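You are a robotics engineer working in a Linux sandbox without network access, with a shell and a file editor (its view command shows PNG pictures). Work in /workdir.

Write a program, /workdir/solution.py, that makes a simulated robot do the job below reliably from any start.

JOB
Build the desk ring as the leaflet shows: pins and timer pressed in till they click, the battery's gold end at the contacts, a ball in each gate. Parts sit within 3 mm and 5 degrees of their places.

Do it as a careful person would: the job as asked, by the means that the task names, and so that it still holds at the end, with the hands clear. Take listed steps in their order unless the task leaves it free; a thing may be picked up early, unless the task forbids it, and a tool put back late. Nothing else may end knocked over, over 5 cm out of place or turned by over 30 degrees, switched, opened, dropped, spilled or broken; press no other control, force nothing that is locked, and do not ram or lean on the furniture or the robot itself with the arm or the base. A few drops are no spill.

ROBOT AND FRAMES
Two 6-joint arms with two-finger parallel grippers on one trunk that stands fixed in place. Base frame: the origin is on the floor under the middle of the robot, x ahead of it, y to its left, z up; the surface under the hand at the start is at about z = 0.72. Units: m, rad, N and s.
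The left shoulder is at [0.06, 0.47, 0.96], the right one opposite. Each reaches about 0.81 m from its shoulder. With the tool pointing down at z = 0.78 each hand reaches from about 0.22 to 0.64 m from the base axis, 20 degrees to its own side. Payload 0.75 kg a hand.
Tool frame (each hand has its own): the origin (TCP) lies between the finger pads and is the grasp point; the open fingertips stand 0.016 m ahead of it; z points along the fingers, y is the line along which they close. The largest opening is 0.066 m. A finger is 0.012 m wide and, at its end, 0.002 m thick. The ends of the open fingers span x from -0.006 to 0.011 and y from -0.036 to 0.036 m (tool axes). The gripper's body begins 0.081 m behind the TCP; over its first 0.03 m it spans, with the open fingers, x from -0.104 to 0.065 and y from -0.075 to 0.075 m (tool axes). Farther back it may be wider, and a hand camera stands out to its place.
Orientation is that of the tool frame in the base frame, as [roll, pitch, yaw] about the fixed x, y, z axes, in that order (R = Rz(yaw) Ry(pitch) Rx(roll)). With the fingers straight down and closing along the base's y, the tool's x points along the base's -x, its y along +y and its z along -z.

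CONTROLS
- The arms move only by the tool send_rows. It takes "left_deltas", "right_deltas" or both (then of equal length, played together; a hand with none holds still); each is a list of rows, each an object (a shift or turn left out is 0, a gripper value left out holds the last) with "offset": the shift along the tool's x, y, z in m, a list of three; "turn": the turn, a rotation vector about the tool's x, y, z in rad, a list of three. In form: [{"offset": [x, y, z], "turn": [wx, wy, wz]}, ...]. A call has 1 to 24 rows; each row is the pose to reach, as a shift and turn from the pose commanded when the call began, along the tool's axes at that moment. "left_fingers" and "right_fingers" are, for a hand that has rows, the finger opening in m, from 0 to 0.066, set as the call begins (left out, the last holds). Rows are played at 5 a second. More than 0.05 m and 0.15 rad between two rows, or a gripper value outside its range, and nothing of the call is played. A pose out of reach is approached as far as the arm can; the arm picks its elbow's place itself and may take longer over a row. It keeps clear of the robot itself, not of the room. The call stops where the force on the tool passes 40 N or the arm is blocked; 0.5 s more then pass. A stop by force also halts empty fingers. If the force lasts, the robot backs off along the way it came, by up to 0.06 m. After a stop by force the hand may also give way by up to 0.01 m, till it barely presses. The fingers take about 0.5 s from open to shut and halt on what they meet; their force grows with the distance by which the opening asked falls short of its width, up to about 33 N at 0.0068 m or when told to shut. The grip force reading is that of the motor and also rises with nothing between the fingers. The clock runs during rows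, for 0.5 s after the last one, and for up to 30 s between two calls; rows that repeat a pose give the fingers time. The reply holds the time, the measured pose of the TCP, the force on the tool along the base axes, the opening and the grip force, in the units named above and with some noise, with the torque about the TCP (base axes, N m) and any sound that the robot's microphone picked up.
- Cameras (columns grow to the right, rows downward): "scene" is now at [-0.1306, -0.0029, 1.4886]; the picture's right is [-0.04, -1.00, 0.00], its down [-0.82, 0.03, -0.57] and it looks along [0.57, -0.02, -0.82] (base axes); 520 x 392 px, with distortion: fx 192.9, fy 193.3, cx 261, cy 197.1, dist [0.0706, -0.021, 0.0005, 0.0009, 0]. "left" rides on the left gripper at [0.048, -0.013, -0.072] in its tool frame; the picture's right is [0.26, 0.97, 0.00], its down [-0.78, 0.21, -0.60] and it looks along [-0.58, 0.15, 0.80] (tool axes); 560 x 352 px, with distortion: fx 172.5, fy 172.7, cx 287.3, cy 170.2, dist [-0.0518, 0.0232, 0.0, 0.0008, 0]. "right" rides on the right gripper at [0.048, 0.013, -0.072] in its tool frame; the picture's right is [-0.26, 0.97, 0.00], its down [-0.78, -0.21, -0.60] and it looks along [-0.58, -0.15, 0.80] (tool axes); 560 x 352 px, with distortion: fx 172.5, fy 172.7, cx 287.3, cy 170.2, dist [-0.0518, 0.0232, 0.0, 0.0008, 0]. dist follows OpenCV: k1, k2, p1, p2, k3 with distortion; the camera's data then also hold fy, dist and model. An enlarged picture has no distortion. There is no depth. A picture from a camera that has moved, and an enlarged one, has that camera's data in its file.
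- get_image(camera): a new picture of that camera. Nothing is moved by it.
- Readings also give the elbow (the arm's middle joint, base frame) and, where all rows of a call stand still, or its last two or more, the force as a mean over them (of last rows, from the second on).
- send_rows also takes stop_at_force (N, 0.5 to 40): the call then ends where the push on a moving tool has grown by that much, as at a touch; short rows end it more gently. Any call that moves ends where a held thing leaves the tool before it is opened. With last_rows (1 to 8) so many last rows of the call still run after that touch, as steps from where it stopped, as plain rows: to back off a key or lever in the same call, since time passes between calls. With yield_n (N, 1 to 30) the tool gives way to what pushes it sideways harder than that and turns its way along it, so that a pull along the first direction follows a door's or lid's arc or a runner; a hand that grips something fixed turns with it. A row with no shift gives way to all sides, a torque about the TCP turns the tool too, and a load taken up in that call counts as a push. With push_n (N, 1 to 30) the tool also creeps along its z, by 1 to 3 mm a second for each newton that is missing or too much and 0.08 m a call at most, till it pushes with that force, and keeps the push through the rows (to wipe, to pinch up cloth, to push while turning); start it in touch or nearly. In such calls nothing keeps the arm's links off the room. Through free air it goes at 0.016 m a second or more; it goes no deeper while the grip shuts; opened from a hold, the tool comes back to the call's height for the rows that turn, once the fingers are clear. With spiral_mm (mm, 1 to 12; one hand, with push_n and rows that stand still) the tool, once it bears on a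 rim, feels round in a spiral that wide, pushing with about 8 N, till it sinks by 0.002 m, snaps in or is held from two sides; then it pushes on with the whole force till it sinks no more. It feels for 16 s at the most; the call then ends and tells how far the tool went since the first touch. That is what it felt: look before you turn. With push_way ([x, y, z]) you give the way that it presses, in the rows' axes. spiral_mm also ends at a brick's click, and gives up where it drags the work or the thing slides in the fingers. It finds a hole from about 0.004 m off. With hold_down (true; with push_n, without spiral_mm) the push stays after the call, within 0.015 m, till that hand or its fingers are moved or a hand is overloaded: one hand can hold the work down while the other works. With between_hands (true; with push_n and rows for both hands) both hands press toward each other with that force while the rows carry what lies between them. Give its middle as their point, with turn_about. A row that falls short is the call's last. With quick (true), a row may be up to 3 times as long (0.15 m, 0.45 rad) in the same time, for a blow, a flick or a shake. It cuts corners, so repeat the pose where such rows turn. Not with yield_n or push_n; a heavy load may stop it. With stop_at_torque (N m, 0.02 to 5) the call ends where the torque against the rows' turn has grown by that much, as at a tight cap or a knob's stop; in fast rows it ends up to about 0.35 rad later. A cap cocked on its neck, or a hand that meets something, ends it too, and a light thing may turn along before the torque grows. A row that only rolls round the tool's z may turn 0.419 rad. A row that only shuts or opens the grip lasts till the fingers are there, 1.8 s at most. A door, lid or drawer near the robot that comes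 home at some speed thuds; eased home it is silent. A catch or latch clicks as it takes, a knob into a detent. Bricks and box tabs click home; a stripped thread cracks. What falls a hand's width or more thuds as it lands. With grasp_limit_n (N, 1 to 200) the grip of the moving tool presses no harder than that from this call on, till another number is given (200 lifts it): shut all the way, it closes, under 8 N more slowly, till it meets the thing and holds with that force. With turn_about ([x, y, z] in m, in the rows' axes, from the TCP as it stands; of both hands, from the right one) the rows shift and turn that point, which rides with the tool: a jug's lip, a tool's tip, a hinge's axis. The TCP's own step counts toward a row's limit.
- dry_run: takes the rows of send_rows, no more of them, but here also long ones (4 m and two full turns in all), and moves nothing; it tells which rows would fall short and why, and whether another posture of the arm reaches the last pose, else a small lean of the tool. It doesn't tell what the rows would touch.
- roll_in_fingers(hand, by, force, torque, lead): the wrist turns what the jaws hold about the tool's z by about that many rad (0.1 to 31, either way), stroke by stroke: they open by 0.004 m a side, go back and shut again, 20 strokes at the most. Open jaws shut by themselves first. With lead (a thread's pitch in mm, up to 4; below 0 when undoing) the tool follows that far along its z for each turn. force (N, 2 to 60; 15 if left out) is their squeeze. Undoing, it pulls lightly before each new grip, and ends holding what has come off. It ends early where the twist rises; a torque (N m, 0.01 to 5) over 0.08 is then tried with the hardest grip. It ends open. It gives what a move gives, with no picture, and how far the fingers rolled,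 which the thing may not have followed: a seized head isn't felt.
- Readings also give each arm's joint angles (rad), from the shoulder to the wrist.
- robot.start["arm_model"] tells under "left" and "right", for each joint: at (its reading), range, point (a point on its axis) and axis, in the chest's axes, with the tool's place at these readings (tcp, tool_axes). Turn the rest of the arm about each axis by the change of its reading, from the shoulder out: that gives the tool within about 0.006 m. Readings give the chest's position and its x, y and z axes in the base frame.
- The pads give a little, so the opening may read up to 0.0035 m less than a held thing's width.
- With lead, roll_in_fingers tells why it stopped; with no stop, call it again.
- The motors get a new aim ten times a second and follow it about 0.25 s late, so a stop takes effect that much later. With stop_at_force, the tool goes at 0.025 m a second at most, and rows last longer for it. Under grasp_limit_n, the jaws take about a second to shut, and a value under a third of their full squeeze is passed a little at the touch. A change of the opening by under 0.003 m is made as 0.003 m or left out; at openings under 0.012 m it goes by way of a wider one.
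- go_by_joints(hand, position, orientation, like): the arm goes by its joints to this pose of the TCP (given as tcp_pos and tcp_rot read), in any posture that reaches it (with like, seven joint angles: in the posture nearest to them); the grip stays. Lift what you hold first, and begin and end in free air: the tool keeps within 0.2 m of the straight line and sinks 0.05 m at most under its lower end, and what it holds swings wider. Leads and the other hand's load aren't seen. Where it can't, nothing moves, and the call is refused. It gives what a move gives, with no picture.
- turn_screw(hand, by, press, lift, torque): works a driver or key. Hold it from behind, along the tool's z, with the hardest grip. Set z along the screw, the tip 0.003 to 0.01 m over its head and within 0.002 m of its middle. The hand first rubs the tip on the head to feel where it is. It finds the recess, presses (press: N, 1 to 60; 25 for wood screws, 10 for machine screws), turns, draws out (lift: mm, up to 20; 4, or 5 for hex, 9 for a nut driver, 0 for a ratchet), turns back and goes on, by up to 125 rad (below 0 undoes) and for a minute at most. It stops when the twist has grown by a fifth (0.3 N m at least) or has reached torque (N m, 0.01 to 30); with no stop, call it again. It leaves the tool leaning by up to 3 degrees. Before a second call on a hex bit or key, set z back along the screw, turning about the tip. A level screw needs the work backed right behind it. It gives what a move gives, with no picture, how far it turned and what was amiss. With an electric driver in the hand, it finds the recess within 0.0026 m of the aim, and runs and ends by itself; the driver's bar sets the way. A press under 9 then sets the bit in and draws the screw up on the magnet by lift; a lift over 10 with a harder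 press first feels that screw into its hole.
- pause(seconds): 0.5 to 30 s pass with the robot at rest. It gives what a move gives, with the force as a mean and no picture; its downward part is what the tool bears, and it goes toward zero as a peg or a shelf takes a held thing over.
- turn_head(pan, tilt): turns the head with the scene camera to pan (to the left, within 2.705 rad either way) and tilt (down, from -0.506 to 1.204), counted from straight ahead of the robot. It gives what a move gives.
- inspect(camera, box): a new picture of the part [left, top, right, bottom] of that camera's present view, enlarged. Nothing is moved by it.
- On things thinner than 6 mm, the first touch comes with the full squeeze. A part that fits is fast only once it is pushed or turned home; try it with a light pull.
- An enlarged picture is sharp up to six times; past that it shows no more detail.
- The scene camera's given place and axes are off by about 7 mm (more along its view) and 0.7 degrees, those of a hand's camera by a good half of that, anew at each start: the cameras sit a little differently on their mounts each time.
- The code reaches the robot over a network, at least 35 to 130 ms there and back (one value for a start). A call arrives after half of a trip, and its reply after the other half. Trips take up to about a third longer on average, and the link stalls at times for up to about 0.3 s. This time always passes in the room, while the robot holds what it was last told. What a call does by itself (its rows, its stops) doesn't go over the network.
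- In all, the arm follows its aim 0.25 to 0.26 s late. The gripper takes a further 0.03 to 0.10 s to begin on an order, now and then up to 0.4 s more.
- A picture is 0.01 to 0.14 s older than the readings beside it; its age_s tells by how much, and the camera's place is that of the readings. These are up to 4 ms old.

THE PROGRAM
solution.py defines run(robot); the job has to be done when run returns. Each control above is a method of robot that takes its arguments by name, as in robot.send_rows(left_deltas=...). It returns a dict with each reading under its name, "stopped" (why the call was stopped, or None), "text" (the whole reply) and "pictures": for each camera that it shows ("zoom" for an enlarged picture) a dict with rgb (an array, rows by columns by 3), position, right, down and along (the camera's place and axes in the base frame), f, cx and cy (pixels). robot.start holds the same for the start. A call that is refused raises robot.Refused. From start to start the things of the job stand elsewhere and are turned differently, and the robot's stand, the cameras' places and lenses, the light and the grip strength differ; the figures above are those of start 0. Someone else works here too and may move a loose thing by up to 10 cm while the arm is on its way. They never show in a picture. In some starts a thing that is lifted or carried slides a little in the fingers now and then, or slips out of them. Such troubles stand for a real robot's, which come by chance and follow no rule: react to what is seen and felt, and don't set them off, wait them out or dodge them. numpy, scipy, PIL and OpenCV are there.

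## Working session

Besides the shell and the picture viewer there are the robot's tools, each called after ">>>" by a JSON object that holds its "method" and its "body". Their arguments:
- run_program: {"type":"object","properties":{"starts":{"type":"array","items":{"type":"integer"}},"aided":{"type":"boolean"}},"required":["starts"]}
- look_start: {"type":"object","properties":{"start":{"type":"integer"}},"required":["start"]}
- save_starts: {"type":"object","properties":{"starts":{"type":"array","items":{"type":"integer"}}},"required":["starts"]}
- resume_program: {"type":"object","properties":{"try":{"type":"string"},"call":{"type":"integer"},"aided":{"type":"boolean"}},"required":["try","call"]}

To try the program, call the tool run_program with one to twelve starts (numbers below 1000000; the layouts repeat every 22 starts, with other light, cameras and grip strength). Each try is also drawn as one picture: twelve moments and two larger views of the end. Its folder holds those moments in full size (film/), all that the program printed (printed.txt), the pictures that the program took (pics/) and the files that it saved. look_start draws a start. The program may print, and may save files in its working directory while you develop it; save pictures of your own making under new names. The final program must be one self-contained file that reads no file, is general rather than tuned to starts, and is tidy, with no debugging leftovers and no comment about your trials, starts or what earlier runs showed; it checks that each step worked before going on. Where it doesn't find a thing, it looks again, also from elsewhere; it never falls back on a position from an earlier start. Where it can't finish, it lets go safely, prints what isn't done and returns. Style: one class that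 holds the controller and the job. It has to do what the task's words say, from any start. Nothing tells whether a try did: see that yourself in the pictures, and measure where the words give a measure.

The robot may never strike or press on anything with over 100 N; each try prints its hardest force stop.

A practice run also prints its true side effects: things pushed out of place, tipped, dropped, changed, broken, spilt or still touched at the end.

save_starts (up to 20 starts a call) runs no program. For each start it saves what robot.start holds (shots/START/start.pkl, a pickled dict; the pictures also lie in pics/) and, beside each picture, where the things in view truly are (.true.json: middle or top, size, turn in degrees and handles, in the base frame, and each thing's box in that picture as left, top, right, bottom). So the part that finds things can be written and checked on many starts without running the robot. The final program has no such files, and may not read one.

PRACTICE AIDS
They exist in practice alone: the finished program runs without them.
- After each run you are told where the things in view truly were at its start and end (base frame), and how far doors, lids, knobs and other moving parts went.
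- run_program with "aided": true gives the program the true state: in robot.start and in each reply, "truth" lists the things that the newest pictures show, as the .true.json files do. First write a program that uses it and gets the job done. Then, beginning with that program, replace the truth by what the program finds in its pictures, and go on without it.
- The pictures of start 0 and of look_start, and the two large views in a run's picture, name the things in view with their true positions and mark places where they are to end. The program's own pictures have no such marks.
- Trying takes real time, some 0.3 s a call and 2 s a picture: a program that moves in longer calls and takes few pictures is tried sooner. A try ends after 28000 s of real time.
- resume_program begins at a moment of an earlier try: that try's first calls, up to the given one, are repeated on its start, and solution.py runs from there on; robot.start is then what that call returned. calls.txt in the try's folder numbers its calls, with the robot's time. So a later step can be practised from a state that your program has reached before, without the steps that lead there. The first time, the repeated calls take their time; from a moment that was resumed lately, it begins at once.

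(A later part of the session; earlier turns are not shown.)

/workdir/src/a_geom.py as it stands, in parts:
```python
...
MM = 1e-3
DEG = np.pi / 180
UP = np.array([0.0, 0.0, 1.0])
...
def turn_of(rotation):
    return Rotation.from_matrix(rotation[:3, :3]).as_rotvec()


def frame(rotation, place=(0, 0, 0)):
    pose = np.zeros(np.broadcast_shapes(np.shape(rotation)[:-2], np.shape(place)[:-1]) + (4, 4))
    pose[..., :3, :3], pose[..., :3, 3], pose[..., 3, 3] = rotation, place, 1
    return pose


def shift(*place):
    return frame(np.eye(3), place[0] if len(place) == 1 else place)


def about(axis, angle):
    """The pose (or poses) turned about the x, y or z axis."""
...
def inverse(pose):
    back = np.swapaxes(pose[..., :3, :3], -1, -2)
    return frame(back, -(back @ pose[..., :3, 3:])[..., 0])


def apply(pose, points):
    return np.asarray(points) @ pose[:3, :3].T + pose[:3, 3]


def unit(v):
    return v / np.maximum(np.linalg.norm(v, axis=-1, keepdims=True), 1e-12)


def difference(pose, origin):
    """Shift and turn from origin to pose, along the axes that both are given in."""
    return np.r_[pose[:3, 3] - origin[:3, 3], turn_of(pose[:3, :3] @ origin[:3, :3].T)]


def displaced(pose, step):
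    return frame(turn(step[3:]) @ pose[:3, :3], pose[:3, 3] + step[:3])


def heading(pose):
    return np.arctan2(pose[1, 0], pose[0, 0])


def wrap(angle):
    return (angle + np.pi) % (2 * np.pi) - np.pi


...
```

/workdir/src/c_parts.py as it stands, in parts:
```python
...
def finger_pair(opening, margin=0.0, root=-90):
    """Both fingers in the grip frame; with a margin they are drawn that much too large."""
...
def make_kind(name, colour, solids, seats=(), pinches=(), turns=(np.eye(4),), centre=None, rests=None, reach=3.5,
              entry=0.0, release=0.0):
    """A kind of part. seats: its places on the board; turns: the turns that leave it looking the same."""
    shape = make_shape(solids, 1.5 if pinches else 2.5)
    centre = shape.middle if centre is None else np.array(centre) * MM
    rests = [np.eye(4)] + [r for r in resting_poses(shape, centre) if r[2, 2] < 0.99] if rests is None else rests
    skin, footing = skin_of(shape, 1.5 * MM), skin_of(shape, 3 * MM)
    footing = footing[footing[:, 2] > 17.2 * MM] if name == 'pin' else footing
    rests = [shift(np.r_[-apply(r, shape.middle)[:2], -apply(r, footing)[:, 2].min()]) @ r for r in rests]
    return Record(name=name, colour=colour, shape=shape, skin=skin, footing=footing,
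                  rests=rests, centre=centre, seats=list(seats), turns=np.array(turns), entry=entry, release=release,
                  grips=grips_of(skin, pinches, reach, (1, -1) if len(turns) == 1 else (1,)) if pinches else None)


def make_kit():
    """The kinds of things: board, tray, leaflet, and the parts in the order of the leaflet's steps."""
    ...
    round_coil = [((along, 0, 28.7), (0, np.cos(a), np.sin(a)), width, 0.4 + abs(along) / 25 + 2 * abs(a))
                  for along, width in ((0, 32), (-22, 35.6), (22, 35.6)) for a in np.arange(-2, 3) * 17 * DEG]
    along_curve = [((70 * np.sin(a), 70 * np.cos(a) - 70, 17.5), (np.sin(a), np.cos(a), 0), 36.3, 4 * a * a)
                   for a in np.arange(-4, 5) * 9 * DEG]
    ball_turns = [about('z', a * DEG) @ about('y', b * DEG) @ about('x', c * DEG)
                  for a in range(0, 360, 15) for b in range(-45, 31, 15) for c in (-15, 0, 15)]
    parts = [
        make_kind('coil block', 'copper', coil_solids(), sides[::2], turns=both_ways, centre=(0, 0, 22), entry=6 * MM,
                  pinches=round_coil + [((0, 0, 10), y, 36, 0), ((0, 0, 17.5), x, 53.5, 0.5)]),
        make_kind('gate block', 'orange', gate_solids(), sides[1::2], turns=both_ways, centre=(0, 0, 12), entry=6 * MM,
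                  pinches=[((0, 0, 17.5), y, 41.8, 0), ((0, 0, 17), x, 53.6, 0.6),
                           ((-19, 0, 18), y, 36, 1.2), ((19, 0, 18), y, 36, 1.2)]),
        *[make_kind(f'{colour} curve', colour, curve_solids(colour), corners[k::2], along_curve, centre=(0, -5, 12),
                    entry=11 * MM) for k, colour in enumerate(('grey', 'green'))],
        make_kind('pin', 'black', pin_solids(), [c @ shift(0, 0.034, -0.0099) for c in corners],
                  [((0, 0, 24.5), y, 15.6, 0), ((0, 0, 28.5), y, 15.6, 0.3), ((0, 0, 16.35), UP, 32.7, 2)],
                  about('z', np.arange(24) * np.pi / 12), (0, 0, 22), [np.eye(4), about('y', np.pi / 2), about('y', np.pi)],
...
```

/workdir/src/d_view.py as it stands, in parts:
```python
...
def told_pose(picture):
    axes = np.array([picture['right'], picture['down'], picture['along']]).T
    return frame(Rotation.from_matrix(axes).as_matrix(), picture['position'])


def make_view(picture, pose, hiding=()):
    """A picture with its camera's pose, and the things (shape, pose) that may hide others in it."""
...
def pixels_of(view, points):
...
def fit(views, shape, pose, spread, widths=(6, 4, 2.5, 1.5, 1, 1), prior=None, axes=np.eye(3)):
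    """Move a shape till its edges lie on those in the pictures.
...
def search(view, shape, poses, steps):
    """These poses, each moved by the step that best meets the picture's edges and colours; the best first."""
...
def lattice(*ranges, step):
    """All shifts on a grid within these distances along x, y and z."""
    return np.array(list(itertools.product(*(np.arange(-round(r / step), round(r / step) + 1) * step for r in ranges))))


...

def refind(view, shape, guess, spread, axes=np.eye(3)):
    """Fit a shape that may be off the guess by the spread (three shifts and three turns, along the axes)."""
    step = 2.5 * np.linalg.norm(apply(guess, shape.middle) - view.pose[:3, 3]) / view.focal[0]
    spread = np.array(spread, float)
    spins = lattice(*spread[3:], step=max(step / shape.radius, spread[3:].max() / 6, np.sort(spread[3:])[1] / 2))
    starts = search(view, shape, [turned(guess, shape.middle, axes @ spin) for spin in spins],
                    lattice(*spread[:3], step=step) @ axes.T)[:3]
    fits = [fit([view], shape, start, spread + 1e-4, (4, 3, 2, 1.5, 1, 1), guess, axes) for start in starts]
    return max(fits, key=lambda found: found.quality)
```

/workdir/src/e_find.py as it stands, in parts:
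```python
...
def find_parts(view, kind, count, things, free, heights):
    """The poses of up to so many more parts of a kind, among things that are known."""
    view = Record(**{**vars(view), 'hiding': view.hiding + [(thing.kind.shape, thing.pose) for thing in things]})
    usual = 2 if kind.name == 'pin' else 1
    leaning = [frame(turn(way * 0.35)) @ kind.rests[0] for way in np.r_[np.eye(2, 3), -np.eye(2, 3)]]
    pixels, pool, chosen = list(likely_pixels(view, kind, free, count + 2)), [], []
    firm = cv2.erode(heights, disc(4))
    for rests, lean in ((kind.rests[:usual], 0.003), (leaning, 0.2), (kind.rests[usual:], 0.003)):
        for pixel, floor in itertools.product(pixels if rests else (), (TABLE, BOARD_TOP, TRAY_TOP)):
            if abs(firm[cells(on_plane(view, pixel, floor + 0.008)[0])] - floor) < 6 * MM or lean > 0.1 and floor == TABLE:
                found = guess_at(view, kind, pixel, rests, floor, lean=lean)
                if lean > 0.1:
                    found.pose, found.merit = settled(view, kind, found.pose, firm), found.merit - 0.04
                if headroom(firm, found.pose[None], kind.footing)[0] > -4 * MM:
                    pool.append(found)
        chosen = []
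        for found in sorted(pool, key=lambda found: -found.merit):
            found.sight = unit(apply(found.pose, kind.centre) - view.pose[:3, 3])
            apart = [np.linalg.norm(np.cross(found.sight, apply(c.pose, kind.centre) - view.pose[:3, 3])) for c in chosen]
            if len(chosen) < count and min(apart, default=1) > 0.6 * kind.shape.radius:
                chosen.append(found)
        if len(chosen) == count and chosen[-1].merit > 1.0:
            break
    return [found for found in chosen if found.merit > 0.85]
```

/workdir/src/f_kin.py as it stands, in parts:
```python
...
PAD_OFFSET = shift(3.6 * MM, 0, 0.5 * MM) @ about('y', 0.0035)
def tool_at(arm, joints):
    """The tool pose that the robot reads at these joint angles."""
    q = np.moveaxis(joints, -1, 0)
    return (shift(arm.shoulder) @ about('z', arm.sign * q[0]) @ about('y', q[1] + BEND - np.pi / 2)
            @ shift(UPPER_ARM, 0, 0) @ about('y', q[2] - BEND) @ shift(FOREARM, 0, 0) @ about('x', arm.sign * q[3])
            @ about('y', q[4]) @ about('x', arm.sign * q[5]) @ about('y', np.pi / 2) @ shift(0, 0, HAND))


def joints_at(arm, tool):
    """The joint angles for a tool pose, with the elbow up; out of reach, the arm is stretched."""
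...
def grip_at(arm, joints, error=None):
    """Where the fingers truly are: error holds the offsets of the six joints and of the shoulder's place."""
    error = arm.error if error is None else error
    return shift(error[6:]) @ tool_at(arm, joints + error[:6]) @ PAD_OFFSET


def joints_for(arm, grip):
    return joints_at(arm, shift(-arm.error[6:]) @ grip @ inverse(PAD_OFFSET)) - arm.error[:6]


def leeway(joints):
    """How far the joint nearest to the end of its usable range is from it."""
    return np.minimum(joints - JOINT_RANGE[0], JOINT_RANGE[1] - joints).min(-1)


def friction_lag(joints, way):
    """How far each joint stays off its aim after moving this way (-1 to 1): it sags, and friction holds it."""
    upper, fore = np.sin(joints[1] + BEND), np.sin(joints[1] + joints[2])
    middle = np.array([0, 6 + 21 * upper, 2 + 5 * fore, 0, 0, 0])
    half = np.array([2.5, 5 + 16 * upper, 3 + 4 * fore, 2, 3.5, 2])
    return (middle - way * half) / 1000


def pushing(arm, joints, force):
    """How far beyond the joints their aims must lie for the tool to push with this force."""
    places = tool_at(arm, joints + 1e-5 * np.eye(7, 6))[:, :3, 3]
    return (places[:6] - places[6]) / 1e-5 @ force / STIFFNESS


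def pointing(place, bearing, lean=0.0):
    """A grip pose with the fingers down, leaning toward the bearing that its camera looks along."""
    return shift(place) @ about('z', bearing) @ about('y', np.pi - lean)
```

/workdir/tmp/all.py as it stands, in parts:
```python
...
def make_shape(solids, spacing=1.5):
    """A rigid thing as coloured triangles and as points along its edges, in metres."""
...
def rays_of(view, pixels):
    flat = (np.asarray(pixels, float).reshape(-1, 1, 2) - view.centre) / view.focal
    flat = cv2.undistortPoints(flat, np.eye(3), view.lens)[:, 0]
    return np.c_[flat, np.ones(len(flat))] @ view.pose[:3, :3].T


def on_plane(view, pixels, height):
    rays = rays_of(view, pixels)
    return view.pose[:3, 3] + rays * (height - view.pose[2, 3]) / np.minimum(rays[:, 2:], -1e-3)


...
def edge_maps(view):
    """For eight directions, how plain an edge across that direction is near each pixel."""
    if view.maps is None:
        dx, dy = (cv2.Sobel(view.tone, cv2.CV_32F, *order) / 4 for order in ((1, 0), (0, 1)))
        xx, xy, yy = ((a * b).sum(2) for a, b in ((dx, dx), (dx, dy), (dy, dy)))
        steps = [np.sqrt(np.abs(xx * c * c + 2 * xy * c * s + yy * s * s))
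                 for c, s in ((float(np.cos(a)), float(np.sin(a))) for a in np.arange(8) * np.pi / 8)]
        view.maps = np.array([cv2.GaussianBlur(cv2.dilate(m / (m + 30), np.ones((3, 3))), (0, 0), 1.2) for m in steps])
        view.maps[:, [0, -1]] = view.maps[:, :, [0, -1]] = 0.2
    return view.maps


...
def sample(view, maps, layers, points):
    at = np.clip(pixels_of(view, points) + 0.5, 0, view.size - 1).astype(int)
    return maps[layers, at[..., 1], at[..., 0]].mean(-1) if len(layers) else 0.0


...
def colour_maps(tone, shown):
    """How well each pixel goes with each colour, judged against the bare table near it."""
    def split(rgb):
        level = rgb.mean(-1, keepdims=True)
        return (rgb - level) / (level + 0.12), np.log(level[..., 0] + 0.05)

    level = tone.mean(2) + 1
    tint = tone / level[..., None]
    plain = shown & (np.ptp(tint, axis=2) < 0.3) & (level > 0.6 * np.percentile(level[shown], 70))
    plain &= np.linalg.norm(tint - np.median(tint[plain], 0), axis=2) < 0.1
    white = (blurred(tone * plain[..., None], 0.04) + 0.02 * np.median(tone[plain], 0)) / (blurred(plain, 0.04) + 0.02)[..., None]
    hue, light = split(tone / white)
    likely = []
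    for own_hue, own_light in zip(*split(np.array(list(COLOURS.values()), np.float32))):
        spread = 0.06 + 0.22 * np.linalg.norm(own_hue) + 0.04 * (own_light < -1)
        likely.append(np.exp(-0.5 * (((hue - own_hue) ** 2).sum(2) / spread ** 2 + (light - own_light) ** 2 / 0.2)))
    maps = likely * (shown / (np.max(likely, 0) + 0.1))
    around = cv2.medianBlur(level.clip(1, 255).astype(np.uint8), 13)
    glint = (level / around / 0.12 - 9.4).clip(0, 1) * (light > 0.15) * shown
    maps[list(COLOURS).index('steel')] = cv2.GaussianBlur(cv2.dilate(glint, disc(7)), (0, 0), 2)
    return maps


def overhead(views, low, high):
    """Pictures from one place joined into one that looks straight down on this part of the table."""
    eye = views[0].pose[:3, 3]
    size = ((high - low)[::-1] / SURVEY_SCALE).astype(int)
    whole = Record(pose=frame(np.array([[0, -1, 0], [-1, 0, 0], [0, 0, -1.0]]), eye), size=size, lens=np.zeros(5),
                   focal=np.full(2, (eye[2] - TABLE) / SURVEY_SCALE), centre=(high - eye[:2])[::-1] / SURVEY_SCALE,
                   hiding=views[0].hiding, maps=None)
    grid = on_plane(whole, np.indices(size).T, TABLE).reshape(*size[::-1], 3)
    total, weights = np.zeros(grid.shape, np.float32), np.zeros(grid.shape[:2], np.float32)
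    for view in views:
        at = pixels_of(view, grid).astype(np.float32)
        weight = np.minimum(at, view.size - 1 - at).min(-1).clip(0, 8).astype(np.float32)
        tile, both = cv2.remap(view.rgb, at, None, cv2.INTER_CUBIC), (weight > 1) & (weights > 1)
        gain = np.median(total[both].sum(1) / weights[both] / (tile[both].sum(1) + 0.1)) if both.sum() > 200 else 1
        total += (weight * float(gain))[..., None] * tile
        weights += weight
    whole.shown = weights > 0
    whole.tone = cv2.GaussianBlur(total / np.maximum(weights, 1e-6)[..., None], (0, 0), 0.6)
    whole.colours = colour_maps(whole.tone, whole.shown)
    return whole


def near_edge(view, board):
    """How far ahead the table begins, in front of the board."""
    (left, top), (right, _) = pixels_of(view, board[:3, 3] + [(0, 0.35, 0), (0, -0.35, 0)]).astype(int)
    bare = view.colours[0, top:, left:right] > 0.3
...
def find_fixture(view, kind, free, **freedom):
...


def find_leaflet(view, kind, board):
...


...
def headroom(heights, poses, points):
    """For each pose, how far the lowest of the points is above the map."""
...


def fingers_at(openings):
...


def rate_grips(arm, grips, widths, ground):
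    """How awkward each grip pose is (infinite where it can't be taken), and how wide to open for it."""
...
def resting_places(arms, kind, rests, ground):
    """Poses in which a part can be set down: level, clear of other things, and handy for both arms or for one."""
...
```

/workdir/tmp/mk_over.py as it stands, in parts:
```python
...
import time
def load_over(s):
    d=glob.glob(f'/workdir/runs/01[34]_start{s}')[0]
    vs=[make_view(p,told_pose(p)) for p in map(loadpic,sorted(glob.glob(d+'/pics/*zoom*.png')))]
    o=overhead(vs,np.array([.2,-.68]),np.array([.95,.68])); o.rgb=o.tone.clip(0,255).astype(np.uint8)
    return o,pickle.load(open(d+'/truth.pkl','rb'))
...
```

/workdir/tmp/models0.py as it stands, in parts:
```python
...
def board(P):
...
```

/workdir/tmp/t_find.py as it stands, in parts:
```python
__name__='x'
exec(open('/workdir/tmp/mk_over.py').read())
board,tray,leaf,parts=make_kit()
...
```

```bash
cd /workdir; cp -r src src_bak1; python - <<'EOF'
import re
s=open('src/d_view.py').read()
s=s[:s.index('def refind(')]+'''def refind(views, shape, guess, reach, twist, axes=np.eye(3)):
    """Fit a shape that may have slid and turned in the plane of the first two axes; the first view is searched."""
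    spread = reach, reach, 1.5 * MM, 0.025, 0.025, twist
    found = fit(views, shape, guess, spread, axes=axes)
    if found.quality < 0.85:
        step = max(2.5 * np.linalg.norm(apply(guess, shape.middle) - views[0].pose[:3, 3]) / views[0].focal[0], reach / 20)
        spins = lattice(0, 0, twist, step=max(step / shape.radius, twist / 8))
        starts = search(views[0], shape, [turned(guess, shape.middle, axes @ spin) for spin in spins],
                        lattice(reach, reach, 0, step=step) @ axes.T)[:2]
        found = max([found] + [fit(views, shape, start, spread, prior=guess, axes=axes) for start in starts],
                    key=lambda found: found.quality * min(found.count, 60))
    return found


def behind(views, things):
    """The same views, with these things hiding what lies behind them."""
    return [Record(**{**vars(view), 'hiding': view.hiding + [(thing.kind.shape, thing.pose) for thing in things]})
            for view in views]
'''
open('src/d_view.py','w').write(s)
s=open('src/e_find.py').read()
s=s.replace("""    view = Record(**{**vars(view), 'hiding': view.hiding + [(thing.kind.shape, thing.pose) for thing in things]})
""","""    view, = behind([view], things)
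""")
open('src/e_find.py','w').write(s)
s=open('src/c_parts.py').read()
s=s.replace("return Record(name=name, colour=colour, shape=shape,","return Record(name=name, colour=colour, solids=solids, shape=shape,")
s=s.replace("((0, 0, 17.5), x, 53.5, 0.5)]","((0, 0, 17.5), x, 53.5, 0.5), ((0, 0, 20), x, 53.5, 1.0)]")
open('src/c_parts.py','w').write(s)
s=open('src/a_geom.py').read()
s=s.replace('''def wrap(angle):''','''def levelled(pose, height):
    return shift(*pose[:2, 3], height) @ about('z', heading(pose))


def wrap(angle):''')
open('src/a_geom.py','w').write(s)
s=open('src/f_kin.py').read()
s+='''

def drawn_back(grip, distance):
    """A grip pose lifted along the faces that it closes on."""
    return shift(distance * unit(UP - grip[:3, 1] * grip[2, 1])) @ grip
'''
open('src/f_kin.py','w').write(s)
EOF
cat > src/h_control.py <<'EOF'


HOVER = 0.06


class DeskRing:
    """The controller of both arms and the job."""

    def __init__(self, robot):
        self.robot, self.reply, self.heard = robot, robot.start, ''
        self.arms = [Record(name=name, sign=sign, shoulder=np.array([0.06, -0.47 * sign, 0.96]), error=np.zeros(9),
                            aim=None, camera=None, parked=False, holding=None, hold=None)
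                     for name, sign in (('right', 1), ('left', -1))]
        *fixtures, self.kinds = make_kit()
        self.board, self.tray, self.leaflet = (Record(kind=kind, pose=None, seat=None) for kind in fixtures)
        self.parts, self.assembly = [], self.board.kind.shape
        self.head_error = self.edge = self.table = None

    # ------------------------------------------------------------ the robot

    def call(self, control, **arguments):
        reply = getattr(self.robot, control)(**arguments)
        self.reply = {**self.reply, **reply}
        self.heard += reply['text']
        return reply

    def read_tool(self, arm):
        turned = Rotation.from_euler('xyz', self.reply[arm.name + '_tcp_rot']).as_matrix()
        return frame(turned, self.reply[arm.name + '_tcp_pos'])

    def joints(self, arm):
        return joints_at(arm, self.read_tool(arm))

    def grip(self, arm):
        return grip_at(arm, self.joints(arm))

    def opening(self, arm):
        return self.reply[arm.name + '_gripper_width']

    def swing(self, arm, joints):
        """Go by the joints, in free air; after that the arm's aim is known again."""
        tool = tool_at(arm, joints)
        self.call('go_by_joints', hand=arm.name, position=tool[:3, 3].tolist(),
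                  orientation=Rotation.from_matrix(tool[:3, :3]).as_euler('xyz').tolist(),
                  like=np.insert(joints, 2, 0).tolist())
        arm.aim = joints

    def send(self, arm, aims, fingers=None, **options):
        """Play joint aims as rows, with more rows between those that are far apart."""
        queue = []
        for before, aim in zip([arm.aim] + aims, aims):
            step = difference(tool_at(arm, aim), tool_at(arm, before))
            count = int(max(np.linalg.norm(step[:3]) / 0.04, np.abs(aim - before).max() / 0.13,
                            np.linalg.norm(step[3:]) / 0.13)) + 1
            queue += list(np.linspace(before, aim, count + 1)[1:])
        while queue:
            batch, queue = queue[:24], queue[24:]
            rows = inverse(tool_at(arm, arm.aim)) @ tool_at(arm, np.array(batch))
            order = {arm.name + '_deltas': [{'offset': row[:3, 3].tolist(), 'turn': turn_of(row).tolist()} for row in rows]}
            if fingers is not None:
                order[arm.name + '_fingers'], fingers = float(np.clip(fingers, 0, 0.066)), None
            stopped = self.call('send_rows', **order, **options)['stopped']
            arm.aim, arm.parked = self.joints(arm) if stopped else batch[-1], False
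            if stopped and not options:
                raise RuntimeError(f'the {arm.name} arm was stopped: {stopped}')

    def follow(self, arm, path, push=None, fingers=None):
        """Take the joints along a path, aiming past their friction; push is a force to end with."""
        path = np.array([self.joints(arm), *path])
        ways = np.clip(np.gradient(path, axis=0) * len(path) / 0.002, -1, 1)
        aims = [joints - friction_lag(joints, way) for joints, way in zip(path, ways)]
        if push is not None:
            aims += [aims[-1] + share * pushing(arm, path[-1], push) for share in (0.5, 1)]
        self.send(arm, aims + aims[-1:], fingers)

    def line(self, arm, *goals, step=0.02, **options):
        """Move the grip straight from pose to pose, by steps of this length."""
        path = []
        for start, goal in zip((self.grip(arm), *goals), goals):
            way = difference(goal, start)
            count = int(max(np.linalg.norm(way[:3]) / step, np.linalg.norm(way[3:]) / 0.1)) + 1
            path += [joints_for(arm, displaced(start, way * k / count)) for k in range(1, count + 1)]
        self.follow(arm, path, **options)

    def set_fingers(self, arm, opening):
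        joints = self.joints(arm)
        self.send(arm, [joints - friction_lag(joints, 0)] * 4, opening)

    def travel(self, arm, goal, fingers=None):
        """Go to a grip pose by the joints, with the shoulder raised enough to pass over everything."""
        for other in self.arms:
            if other is not arm:
                self.park(other)
        start, end = self.joints(arm), joints_for(arm, goal)
        body = [HAND_BODY, *fingers_at(np.array([0.02, 0.066]))]
        if arm.holding:
            body.append(apply(inverse(arm.hold), arm.holding.kind.footing))
        heights, shares = self.ground(arm.holding)[12], np.linspace(0, 1, 41)
        for lift in (0, 0.06, 0.12, 0.2, 0.3, 0.45, 0.7):
            path = start + np.outer(shares, end - start)
            path[:, 1] -= np.interp(shares, (0, 0.2, 0.8, 1), (0, lift, lift, 0))
            room = headroom(heights, grip_at(arm, path), np.vstack(body))
            if (room > np.interp(shares, (0, 0.2, 0.8, 1), (room[0], 0.03, 0.03, room[-1])).clip(None, 0.03) - 0.008).all():
                break
        self.follow(arm, path[[8, 32, 40]], fingers=fingers)
        if np.abs(self.joints(arm) - end).max() > 0.03:
            self.swing(arm, end - friction_lag(end, 0))

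    def park(self, arm):
        """Take a hand out of the other's way and out of the head's view."""
        if not arm.parked:
            goal = pointing((0.3, -0.6 * arm.sign, 1.03), 0)
            arm.parked = True
            if self.table is None:
                self.swing(arm, joints_for(arm, goal))
            else:
                self.travel(arm, goal)
            arm.parked = True

    # ------------------------------------------------------------ cameras

    def look(self, arm, around=None, radius=0.0):
        """A picture from a hand, enlarged round a point if one is given."""
        if around is None:
            picture = self.call('get_image', camera=arm.name)['pictures'][arm.name]
        else:
            wide = make_view(self.robot.start['pictures'][arm.name], self.grip(arm) @ arm.camera)
            at = pixels_of(wide, around + radius * np.r_[np.eye(3), -np.eye(3)])
            half = min(max((np.ptp(at, axis=0) / wide.size).max() / 2, 1 / 9), 0.5) * wide.size
            middle = np.clip((at.min(0) + at.max(0)) / 2, half, wide.size - half)
            part = [int(v) for v in np.r_[middle - half, middle + half]]
            picture = self.call('inspect', camera=arm.name, box=part)['pictures']['zoom']
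        grip = self.grip(arm)
        fingers = make_shape(finger_pair(self.opening(arm) / MM, 1), 100)
        return make_view(picture, grip @ arm.camera, [(fingers, grip)])

    def calibrate_camera(self, arm):
        """Find where the camera sits on the hand from the outline of the open fingers."""
        picture = self.call('get_image', camera=arm.name)['pictures'][arm.name]
        told = inverse(self.read_tool(arm) @ PAD_OFFSET) @ told_pose(picture)
        tips = make_shape(finger_pair(self.opening(arm) / MM, root=-34), 0.7)
        keep = tips.points[:, 2] > -0.03
        tips = Record(**{**vars(tips), 'points': tips.points[keep], 'tangents': tips.tangents[keep],
                         'sharp': tips.sharp[keep] & False, 'normals': [n[keep] for n in tips.normals]})
        arm.camera = told
        views = [make_view(picture, told), self.look(arm, apply(self.grip(arm), (0, 0, 0.005)), 0.045)]
        views[1].pose, views[1].hiding = told, []
        start = search(views[0], tips, [np.eye(4)], lattice(0.013, 0.011, 0.014, step=MM))[0]
        found = fit(views, tips, start, [0.005] * 3 + [0.4 * DEG] * 3, (6, 4, 3, 3, 2, 2, 1.5, 1, 1, 1))
        arm.camera = inverse(found.pose) @ told
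        return found.quality

    def calibrate_arm(self, arm):
        """Find how far the joints are off their readings, by looking at the board from several postures."""
        shape, sightings = self.assembly, []
        middle = shift(shape.middle)

        def misfit(error):
            misses = [root @ difference(grip_at(arm, joints, error) @ seen @ middle, self.board.pose @ middle) / 3
                      for joints, seen, root in sightings]
            return np.r_[np.ravel(misses), error / (0.025, 0.004, 0.004, 0.04, 0.03, 0.06, 0.012, 0.012, 0.003)]

        for ahead, aside, height, bearing, lean in CALIBRATION_VIEWS:
            goal = pointing(self.board.pose[:3, 3] + (ahead, -arm.sign * aside, height), arm.sign * bearing, lean)
            while leeway(joints_for(arm, goal)) < 0:
                goal = shift(0.02 * (arm.shoulder - goal[:3, 3]) * (1, 1, 0)) @ goal
            self.travel(arm, goal)
            view, = behind([self.look(arm)], self.things(self.board, self.leaflet))
            reach = 0.012 if sightings else 0.04
            starts = search(view, shape, self.board.pose @ about('z', np.arange(-3, 4) * 2 * DEG), lattice(reach, reach, 0, step=3 * MM))
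            found = max((fit([view], shape, start, [0.02] * 3 + [0.08] * 3, (8, 6, 4, 4, 3, 2, 1.5, 1, 1))
                         for start in starts[:2]), key=lambda found: found.quality)
            if found.quality > 0.55:
                sightings.append((self.joints(arm), inverse(self.grip(arm)) @ found.pose, np.linalg.cholesky(found.knowledge).T))
                arm.error = least_squares(misfit, arm.error, x_scale=0.01, loss='soft_l1').x
            if len(sightings) >= 4 and np.median(np.abs(misfit(arm.error))) < 1.5:
                return
        raise RuntimeError(f'the {arm.name} hand does not see the board well')
EOF
python - <<'EOF'
s=open('/workdir/src/h_control.py').read()
s=s.replace("HOVER = 0.06\n","""HOVER = 0.06
CALIBRATION_VIEWS = ((-0.1, 0.12, 0.16, 0.8, 0.15), (-0.02, 0.16, 0.13, 1.7, 0.3), (-0.12, 0.03, 0.13, -0.1, 0.2),
                     (-0.08, 0.1, 0.14, 3.2, -0.25), (-0.06, 0.08, 0.12, 1.0, 0.3), (-0.1, 0.1, 0.13, 0.3, 0.1))
""")
open('/workdir/src/h_control.py','w').write(s)
EOF
grep -n "text" runs/011_start0/printed.txt | head -3; python - <<'EOF'
import pickle
d=pickle.load(open('/workdir/shots/0/start.pkl','rb')) if __import__('os').path.exists('/workdir/shots/0/start.pkl') else None
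print(d['text'][:1500] if d else None)
EOF
```

```text
time: 0.0
left_tcp_pos: [0.354, 0.0181, 0.972]
left_tcp_rot: [3.128, -0.007, 3.14]
left_contact_force: [1.2, -0.6, -0.3]
left_moment: [-0.01, 0.01, 0.0]
left_gripper_width: 0.0659
left_grasp_force: 0.0
left_joint angles: [0.995, 0.724, 0.0, 0.757, 0.0, 1.676, 0.991]
left_elbow: [0.1929, 0.2659, 1.1449]
right_tcp_pos: [0.4491, -0.3913, 1.0431]
right_tcp_rot: [-3.138, -0.012, -3.14]
right_contact_force: [0.4, -0.1, 1.4]
right_moment: [0.0, -0.01, 0.02]
right_gripper_width: 0.0659
right_grasp_force: 0.0
right_joint angles: [0.199, 0.136, 0.0, 1.456, 0.0, 1.564, 0.197]
right_elbow: [0.1579, -0.4502, 1.249]
chest position: [-0.0001, -0.0001, 0.9599]
chest axes: [[1.0, 0.0, 0.0], [0.0, 1.0, 0.0], [0.0, 0.0, 1.0]]
head pan, tilt: [-0.038, 0.965]
```

>>> {"method": "run_program", "body": {"starts": [5], "aided": true}}

```text
start 5: the program ran to its end; ended at 100 s after 42 calls; force stops 0; side effects: none; picture: runs/015_start5/film.png
truly, at the start (base frame, m): ring board middle [0.514, -0.065, 0.732], turned -92.0 degrees; coil block middle [0.579, -0.264, 0.743], turned -179.0 degrees; gate block middle [0.547, -0.341, 0.735], turned -105.0 degrees; coil block middle [0.702, -0.414, 0.743], turned -122.0 degrees; gate block middle [0.502, -0.461, 0.735], turned -177.0 degrees; grey ring curve middle [0.432, 0.198, 0.734], turned 166.0 degrees; green ring curve middle [0.44, 0.399, 0.734], turned 23.0 degrees; grey ring curve middle [0.591, 0.15, 0.734], turned -63.0 degrees; green ring curve middle [0.577, 0.376, 0.734], turned 95.0 degrees; runner ball middle [0.34, -0.184, 0.728], turned -8.0 degrees; runner ball middle [0.325, -0.305, 0.728], turned 25.0 degrees; battery pack middle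 [0.446, 0.28, 0.729], turned 0.0 degrees; ring pin middle [0.421, -0.244, 0.74], turned -89.0 degrees; ring pin middle [0.422, -0.292, 0.74], turned -89.0 degrees; ring pin middle [0.422, -0.34, 0.74], turned -89.0 degrees; ring pin middle [0.423, -0.388, 0.74], turned -89.0 degrees
truly, at the end (base frame, m): ring board middle [0.46, -0.035, 0.732], turned -91.0 degrees; coil block middle [0.579, -0.264, 0.743], turned -179.0 degrees; gate block middle [0.547, -0.341, 0.735], turned -105.0 degrees; gate block middle [0.502, -0.461, 0.735], turned -177.0 degrees; grey ring curve middle [0.432, 0.198, 0.734], turned 166.0 degrees; green ring curve middle [0.44, 0.399, 0.734], turned 23.0 degrees; grey ring curve middle [0.591, 0.15, 0.734], turned -63.0 degrees; green ring curve middle [0.577, 0.376, 0.734], turned 95.0 degrees; runner ball middle [0.325, -0.305, 0.728], turned 25.0 degrees; battery pack middle [0.446, 0.28, 0.729], turned 0.0 degrees; ring pin middle [0.421, -0.244, 0.74], turned -89.0 degrees; ring pin middle [0.422, -0.292, 0.74], turned -89.0 degrees; ring pin middle [0.422, -0.34, 0.74], turned -89.0 degrees; ring pin middle [0.423, -0.388, 0.74], turned -89.0 degrees; lap timer middle [0.329, -0.371, 0.736], turned 119.0 degrees; leaflet middle [0.769, -0.05, 0.853], turned -90.0 degrees
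"/workdir/runs/015_start5/all.py", line 1528, in build
    self.advance(self.undone()[0])
    ~~~~~~~~~~~~^^^^^^^^^^^^^^^^^^
  File "<string>", line 51, in advance
  File "/workdir/runs/015_start5/all.py", line 1509, in advance
    self.slide_board(near)
    ~~~~~~~~~~~~~~~~^^^^^^
  File "/workdir/runs/015_start5/all.py", line 1491, in slide_board
    start = self.measure_fixture(self.board, [self.look(arm)])
  File "/workdir/runs/015_start5/all.py", line 1272, in measure_fixture
    raise RuntimeError(f'the {fixture.kind.name} is not where it was')
RuntimeError: the board is not where it was

calls 42 cpu 34 MB 727 undone ['coil block', 'gate block', 'grey curve', 'green curve', 'pin', 'timer', 'battery', 'ball']
```

```bash
cd /workdir; cat runs/015_start5/log.txt | head -40; ls runs/015_start5/fits; wc -l runs/015_start5/all.py; ls src
```

```text
[13 30s] SURVEY edge 0.29 board [511.9 -68.8] -91 missing [] [('gree', 575, 372, 720), ('gree', 434, 388, 720), ('coil', 577, -266, 720), ('coil', 701, -416, 720), ('gate', 546, -344, 720), ('gate', 502, -464, 720), ('batt', 439, 274, 720), ('time', 333, -376, 725), ('grey', 579, 144, 720), ('grey', 427, 198, 720), ('pin', 419, -248, 723), ('pin', 420, -296, 723), ('pin', 421, -344, 723), ('pin', 422, -392, 723), ('ball', 324, -310, 728), ('ball', 338, -190, 728)]
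[15 31s] cam right 0.97
[16 31s]   !! send_rows None right joints allow a turn about the tool's z of: [3.142, -2.793]
[16 31s]   travel right [ 411.9 -188.8  892. ] [-3.4  1.2 -0.7][-0.   0.1  0.1]
[18 31s]   !! send_rows None right joints allow a turn about the tool's z of: [4.538, -1.571]
[18 31s]   travel right [ 491.9 -228.8  862. ] [-0.4 -1.6 -0.1][ 0.   0.1 -0.3]
[20 31s]   !! send_rows None right joints allow a turn about the tool's z of: [1.92, -4.014]
[20 31s]   travel right [391.9 -98.8 862. ] [1.2 1.4 0.6][ 0.3 -0.2  0.2]
[22 31s]   !! send_rows None right joints allow a turn about the tool's z of: [4.712, -1.222]
[23 31s]   !! send_rows None right joints allow a turn about the tool's z of: [5.411, -0.698]
[23 31s]   travel right [ 431.9 -168.8  872. ] [-0.1 -0.1 -4. ][-0.1  0.3  0.2]
[24 32s] arm right [  7.4   0.9  -0.1 -20.7   7.3  28.2  -0.2  -3.9  -1.2]
[26 32s] cam left 0.98
[27 32s]   !! send_rows None right joints allow a turn about the tool's z of: [3.665, -2.269]
[28 32s]   !! send_rows None right joints allow a turn about the tool's z of: [3.491, -2.443]
[28 32s]   travel right [ 300. -600. 1030.] [ 0.5 -1.  -4.3][0.2 0.5 0.3]
[29 32s]   !! send_rows None left joints allow a turn about the tool's z of: [3.142, -2.967]
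[29 32s]   travel left [411.9  51.2 892. ] [ 1.7  0.2 -1.6][ 0.2 -0.1 -0.1]
[31 32s]   !! send_rows None left joints allow a turn about the tool's z of: [1.745, -4.189]
[31 32s]   travel left [491.9  91.2 862. ] [ 1.4  1.2 -0.4][ 0.  -0.1  0.1]
[33 33s]   !! send_rows None left joints allow a turn about the tool's z of: [4.189, -1.745]
[33 33s]   travel left [391.9 -38.8 862. ] [-0.2 -0.9 -1.3][ 0.2  0.4 -0.1]
[35 33s]   !! send_rows None left joints allow a turn about the tool's z of: [1.396, -4.712]
[36 33s]   !! send_rows None left joints allow a turn about the tool's z of: [0.873, -5.236]
[36 33s]   travel left [431.9  31.2 872. ] [ 0.1 -0.7 -5. ][0.3 0.4 0.1]
[37 33s] arm left [-28.4  -0.7   0.9  15.9  48.6 -19.   -3.9 -13.4   0.6]
[38 33s]   !! send_rows None left joints allow a turn about the tool's z of: [2.269, -3.665]
[39 33s]   !! send_rows None left joints allow a turn about the tool's z of: [2.443, -3.491]
[39 33s]   travel left [ 300.  600. 1030.] [ 2.4 -1.1 -4.4][-0.3  1.  -0.1]
[40 33s]   !! send_rows None right joints allow a turn about the tool's z of: [0.698, -5.236]
[41 33s]   !! send_rows None right joints allow a turn about the tool's z of: [0.698, -5.236]
[41 33s]   travel right [478.  -70.  811.9] [ 0.2 -0.3 -2.3][ 0.  -0.1 -0.1]
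[42 34s]   fit#1 fixture board q0.16 n450 [11.9 13.5  0. ][ 0.  -0.  -0.2]
[42 34s] Traceback (most recent call last):
  File "<string>", line 72, in guarded
  File "/workdir/runs/015_start5/all.py", line 1528, in build
    self.advance(self.undone()[0])
    ~~~~~~~~~~~~^^^^^^^^^^^^^^^^^^
  File "<string>", line 51, in advance
  File "/workdir/runs/015_start5/all.py", line 1509, in advance
001.jpg
001.pkl
1529 runs/015_start5/all.py
a_geom.py
b_shape.py
c_parts.py
d_view.py
e_find.py
f_kin.py
g_plan.py
h_control.py
i_job.py
```

```bash
cd /workdir; cat > tmp/ed.py <<'EOF'
def rep(f,*pairs):
    f=f if '/' in f else [g for g in __import__('glob').glob('/workdir/src/*.py') if g.split('/')[-1].startswith(f)][0]
    s=open(f).read()
    for a,b in zip(pairs[::2],pairs[1::2]):
        assert s.count(a)==1,(s.count(a),a)
        s=s.replace(a,b)
    open(f,'w').write(s)
def setdef(f,name,text):
    "replace a function or method (up to the next def/section at the same or lower indent)"
    import re
    f=[g for g in __import__('glob').glob('/workdir/src/*.py') if g.split('/')[-1].startswith(f)][0]
    s=open(f).read(); m=re.search(r'^( *)def '+name+r'\(',s,re.M); ind=len(m.group(1))
    lines=s[m.start():].split('\n'); n=1
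    while n<len(lines) and (not lines[n].strip() or len(lines[n])-len(lines[n].lstrip())>ind): n+=1
    while not lines[n-1].strip(): n-=1
    rest='\n'.join(lines[n:])
    s=s[:m.start()]+(text.strip('\n')+'\n'+rest if text.strip() else rest.lstrip('\n'))
    open(f,'w').write(s)
EOF
python - <<'EOF'
exec(open('tmp/ed.py').read())
setdef('e','overhead','''
def overhead(views, low, high):
    """Enlarged pictures from one place joined into one that looks straight down on this part of the table."""
    eye = views[0].pose[:3, 3]
    size = ((high - low)[::-1] / SURVEY_SCALE).astype(int)
    whole = Record(pose=frame(np.array([[0, -1, 0], [-1, 0, 0], [0, 0, -1.0]]), eye), size=size, lens=np.zeros(5),
                   focal=np.full(2, (eye[2] - TABLE) / SURVEY_SCALE), centre=(high - eye[:2])[::-1] / SURVEY_SCALE,
                   hiding=[], maps=None)
    total, weights = np.zeros((*size[::-1], 3), np.float32), np.zeros(size[::-1], np.float32)
    for view in views:
        corners = np.float32(view.size * [(0.4, 0.4), (0.6, 0.4), (0.6, 0.6), (0.4, 0.6)])
        warp = cv2.getPerspectiveTransform(corners, np.float32(pixels_of(whole, on_plane(view, corners, TABLE))))
        at = np.indices(view.size).T
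        inside = np.minimum(at, view.size - 1 - at).min(-1).clip(0, 8) * (rays_of(view, at)[:, 2] < -0.2).reshape(at.shape[:2])
        tile, weight = (cv2.warpPerspective(image, warp, tuple(size), flags=way)
                        for image, way in ((view.rgb, cv2.INTER_CUBIC), (np.float32(inside), cv2.INTER_LINEAR)))
        both = (weight > 1) & (weights > 1)
        gain = np.median(total[both].sum(1) / weights[both] / (tile[both].sum(1) + 0.1)) if both.sum() > 200 else 1
        total += (weight * float(gain))[..., None] * tile
        weights += weight
    whole.shown = weights > 0
    whole.tone = cv2.GaussianBlur(total / np.maximum(weights, 1e-6)[..., None], (0, 0), 0.6)
    whole.colours = colour_maps(whole.tone, whole.shown)
    return whole
''')
setdef('e','on_table','''
def on_table(view, edge):
    rows = np.arange(view.size[1])
    return view.shown & (on_plane(view, np.c_[0 * rows + view.size[0] / 2, rows], TABLE)[:, :1] > edge)
''')
rep('e','''    likely = []
    for own_hue, own_light in zip(*split(np.array(list(COLOURS.values()), np.float32))):
        spread = 0.06 + 0.22 * np.linalg.norm(own_hue) + 0.04 * (own_light < -1)
        likely.append(np.exp(-0.5 * (((hue - own_hue) ** 2).sum(2) / spread ** 2 + (light - own_light) ** 2 / 0.2)))
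    maps = likely * (shown / (np.max(likely, 0) + 0.1))
''','''    maps = np.zeros((len(COLOURS), *shown.shape), np.float16)
    for likely, own_hue, own_light in zip(maps, *split(np.array(list(COLOURS.values()), np.float32))):
        spread = float(0.06 + 0.22 * np.linalg.norm(own_hue) + 0.04 * (own_light < -1))
        likely += np.exp(-0.5 * (((hue - own_hue) ** 2).sum(2) / spread ** 2 + (light - own_light) ** 2 / 0.2))
    maps *= shown / (maps.max(0) + 0.1)
''')
rep('d','''        steps = [np.sqrt(np.abs(xx * c * c + 2 * xy * c * s + yy * s * s))
                 for c, s in ((float(np.cos(a)), float(np.sin(a))) for a in np.arange(8) * np.pi / 8)]
        view.maps = np.array([cv2.GaussianBlur(cv2.dilate(m / (m + 30), np.ones((3, 3))), (0, 0), 1.2) for m in steps])
''','''        view.maps = np.zeros((8, *xx.shape), np.float32)
        for plain, angle in zip(view.maps, np.arange(8, dtype=np.float32) * np.pi / 8):
            step = np.sqrt(np.abs(xx * np.cos(angle) ** 2 + xy * np.sin(2 * angle) + yy * np.sin(angle) ** 2))
            plain += cv2.GaussianBlur(cv2.dilate(step / (step + 30), np.ones((3, 3))), (0, 0), 1.2)
''',"].mean(-1) if len(layers) else 0.0","].mean(-1, dtype=np.float32) if len(layers) else 0.0")
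rep('h','''        heights, shares = self.ground(arm.holding)[12]''','''        heights, shares = self.ground()[12]''',
"holding=None, hold=None)","holding=None, hold=None, sure=True)",
"sightings.append((self.joints(arm), inverse(self.grip(arm)) @ found.pose, np.linalg.cholesky(found.knowledge).T))",
"root = np.linalg.cholesky(found.knowledge).T\n                sightings.append((self.joints(arm), inverse(self.grip(arm)) @ found.pose, root))",
"""            if len(sightings) >= 4 and np.median(np.abs(misfit(arm.error))) < 1.5:
                return
""","""            if len(sightings) >= 4 and np.abs(misfit(arm.error)).mean() < 2:
                arm.calibrated = True
                return
""","aim=None, camera=None, parked=False,","aim=None, camera=None, calibrated=False, parked=False,")
rep('i',"""        for part in self.parts:
            if self.fixture_under(part.pose) is fixture:
""","""        for part in self.things(self.board, self.tray, self.leaflet):
            if self.fixture_under(part.pose) is fixture:
""","""        self.parts = [part for part in self.parts
                      if still_there(""","""        self.parts = [part for part in self.parts if part.pose is None
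                      or still_there(""",
"""        if found.quality < 0.55:
            raise RuntimeError(f'the {part.kind.name} is not held as it was taken')
        part.pose, arm.hold = found.pose, inverse(found.pose) @ grip
        return views
""","""        arm.sure = found.quality > 0.55
        if arm.sure:
            arm.hold = inverse(found.pose) @ grip
        return behind(views, [Record(kind=part.kind, pose=grip @ inverse(arm.hold))])
""",
"arm.holding, arm.hold = part, leg.hold","arm.holding, arm.hold, arm.sure, part.pose = part, leg.hold, True, None",
"widths, self.ground(arm.holding))","widths, self.ground())")
setdef('i','build','''
    def dispose(self, arm, kind):
        """Go on with a part that is still in a hand: to its seat if it is held well for that, else to a free place."""
        part, ground = arm.holding, self.ground()
        if self.opening(arm) < 0.006:
            arm.holding, self.parts = None, [other for other in self.parts if other is not part]
            raise RuntimeError(f'a {part.kind.name} has slipped out')
        goals = self.goals(kind) if part.kind is kind and arm.sure and self.troubles % 3 else []
        for poses in (goals, resting_places(self.arms, part.kind, part.kind.rests[:1 + (part.kind.name == 'pin')][-1:], ground)):
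            costs = [self.rate_turns(arm, pose, ground)[0].min() for pose in poses]
            if min(costs, default=np.inf) < np.inf:
                return self.put(arm, poses[np.argmin(costs)])
        raise RuntimeError(f'there is no place to put the {part.kind.name} down')

    def build(self):
        lost = True
        while self.troubles < 6:
            try:
                if lost:
                    self.survey()
                    lost = False
                for arm in self.arms:
                    if not arm.calibrated:
                        self.calibrate_camera(arm)
                        self.calibrate_arm(arm)
                if not self.undone():
                    return
                self.advance(self.undone()[0])
                lost = not self.undone()
            except RuntimeError as trouble:
                self.troubles, lost = self.troubles + 1, True
                self.trouble(trouble)
''')
rep('i','''    def best_turn(self, arm, pose):
        """The turn in which the held part is best put to a pose, and how wide the fingers may open there."""
        kind = arm.holding.kind
        widths = np.full(len(kind.turns), self.opening(arm) + MM)
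        costs, openings = rate_grips(arm, pose @ kind.turns @ arm.hold, widths, self.ground())
        if costs.min() == np.inf:
            raise RuntimeError(f'the {kind.name} is held in a way that does not suit its place')
        return kind.turns[costs.argmin()], openings[costs.argmin()]
''','''    def rate_turns(self, arm, pose, ground):
        """For each turn in which the held part can be put to a pose: the cost, and how wide the fingers may open."""
        turns = arm.holding.kind.turns
        return rate_grips(arm, pose @ turns @ arm.hold, np.full(len(turns), self.opening(arm) + MM), ground)

    def best_turn(self, arm, pose):
        costs, openings = self.rate_turns(arm, pose, self.ground())
        if costs.min() == np.inf:
            raise RuntimeError(f'the {arm.holding.kind.name} is held in a way that does not suit its place')
        return arm.holding.kind.turns[costs.argmin()], openings[costs.argmin()]
''',"""        if seat is None and not (kind""","""        if seat is not None and not arm.sure:
            raise RuntimeError(f'the {kind.name} is not held as it was taken')
        if seat is None and not (kind""",
"""        ahead = self.board.pose[0, 3]
""","""        for arm in self.arms:
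            if arm.holding:
                return self.dispose(arm, kind)
        ahead = self.board.pose[0, 3]
""")
rep('h',"self.parts, self.assembly = [], self.board.kind.shape","self.parts, self.assembly, self.troubles = [], self.board.kind.shape, 0")
rep('/workdir/tmp/dev.py',"'chest','head pan')","'chest','head pan','left joints','right joints')",
"    def advance(s,kind):","    def trouble(s,t): log('TROUBLE',t); print(s.ncall,t)\n    def advance(s,kind):",
"for p in s.parts if not p.home])","for p in s.parts if not p.home and p.pose is not None])")
EOF
cat > tmp/t_mem.py <<'EOF'
__name__='x'
exec(open('/workdir/tmp/mk_over.py').read())
import resource
M=lambda t:print(t,resource.getrusage(0).ru_maxrss//1024,round(time.process_time(),1))
M('start'); kit=make_kit(); M('kit'); o,T=load_over(25); M('over'); edge_maps(o); M('edges')
X=find_fixture(o,kit[0],o.shown,rise=.015,lean=.012); M('board'); print(X[:3,3])
X=find_leaflet(o,kit[2],X); M('leaf')
EOF
OMP_NUM_THREADS=1 python tmp/t_mem.py
```

```text
start 94 0.4
kit 127 2.1
over 317 3.8
edges 317 3.9
board 317 5.0
[0.4772 0.062  0.7311]
leaf 354 7.5
```

>>> {"method": "run_program", "body": {"starts": [5], "aided": true}}

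```text
start 5: the program ran to its end; ended at 518 s after 289 calls; force stops 0; side effects: none; picture: runs/016_start5/film.png
truly, at the start (base frame, m): ring board middle [0.514, -0.065, 0.732], turned -92.0 degrees; coil block middle [0.579, -0.264, 0.743], turned -179.0 degrees; gate block middle [0.547, -0.341, 0.735], turned -105.0 degrees; coil block middle [0.702, -0.414, 0.743], turned -122.0 degrees; gate block middle [0.502, -0.461, 0.735], turned -177.0 degrees; grey ring curve middle [0.432, 0.198, 0.734], turned 166.0 degrees; green ring curve middle [0.44, 0.399, 0.734], turned 23.0 degrees; grey ring curve middle [0.591, 0.15, 0.734], turned -63.0 degrees; green ring curve middle [0.577, 0.376, 0.734], turned 95.0 degrees; runner ball middle [0.34, -0.184, 0.728], turned -8.0 degrees; runner ball middle [0.325, -0.305, 0.728], turned 25.0 degrees; battery pack middle [0.446, 0.28, 0.729], turned 0.0 degrees; ring pin middle [0.421, -0.244, 0.74], turned -89.0 degrees; ring pin middle [0.422, -0.292, 0.74], turned -89.0 degrees; ring pin middle [0.422, -0.34, 0.74], turned -89.0 degrees; ring pin middle [0.423, -0.388, 0.74], turned -89.0 degrees
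truly, at the end (base frame, m): ring board middle [0.408, -0.033, 0.732], turned -91.0 degrees; coil block middle [0.506, -0.034, 0.757], turned -91.0 degrees; gate block middle [0.41, 0.064, 0.748], turned -1.0 degrees; coil block middle [0.311, -0.031, 0.757], turned 89.0 degrees; gate block middle [0.408, -0.13, 0.749], turned 179.0 degrees; grey ring curve middle [0.488, -0.115, 0.748], turned -136.0 degrees; green ring curve middle [0.33, -0.123, 0.759], turned 137.0 degrees; grey ring curve middle [0.329, 0.049, 0.748], turned 44.0 degrees; green ring curve middle [0.49, 0.047, 0.748], turned -45.0 degrees; runner ball middle [0.34, -0.184, 0.728], turned -8.0 degrees; runner ball middle [0.325, -0.305, 0.728], turned 25.0 degrees; battery pack middle [0.446, 0.28, 0.729], turned 0.0 degrees; ring pin middle [0.421, -0.244, 0.74], turned -89.0 degrees; ring pin middle [0.422, -0.292, 0.74], turned -89.0 degrees; ring pin middle [0.422, -0.34, 0.74], turned -89.0 degrees; ring pin middle [0.423, -0.388, 0.74], turned -89.0 degrees
231 a green curve is not where it was
245 no hand can get a green curve to its place
256 no hand can get a green curve to its place
267 no hand can get a green curve to its place
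278 no hand can get a green curve to its place
289 no hand can get a green curve to its place
calls 289 cpu 100 MB 505 undone ['green curve', 'pin', 'timer', 'battery', 'ball']
```

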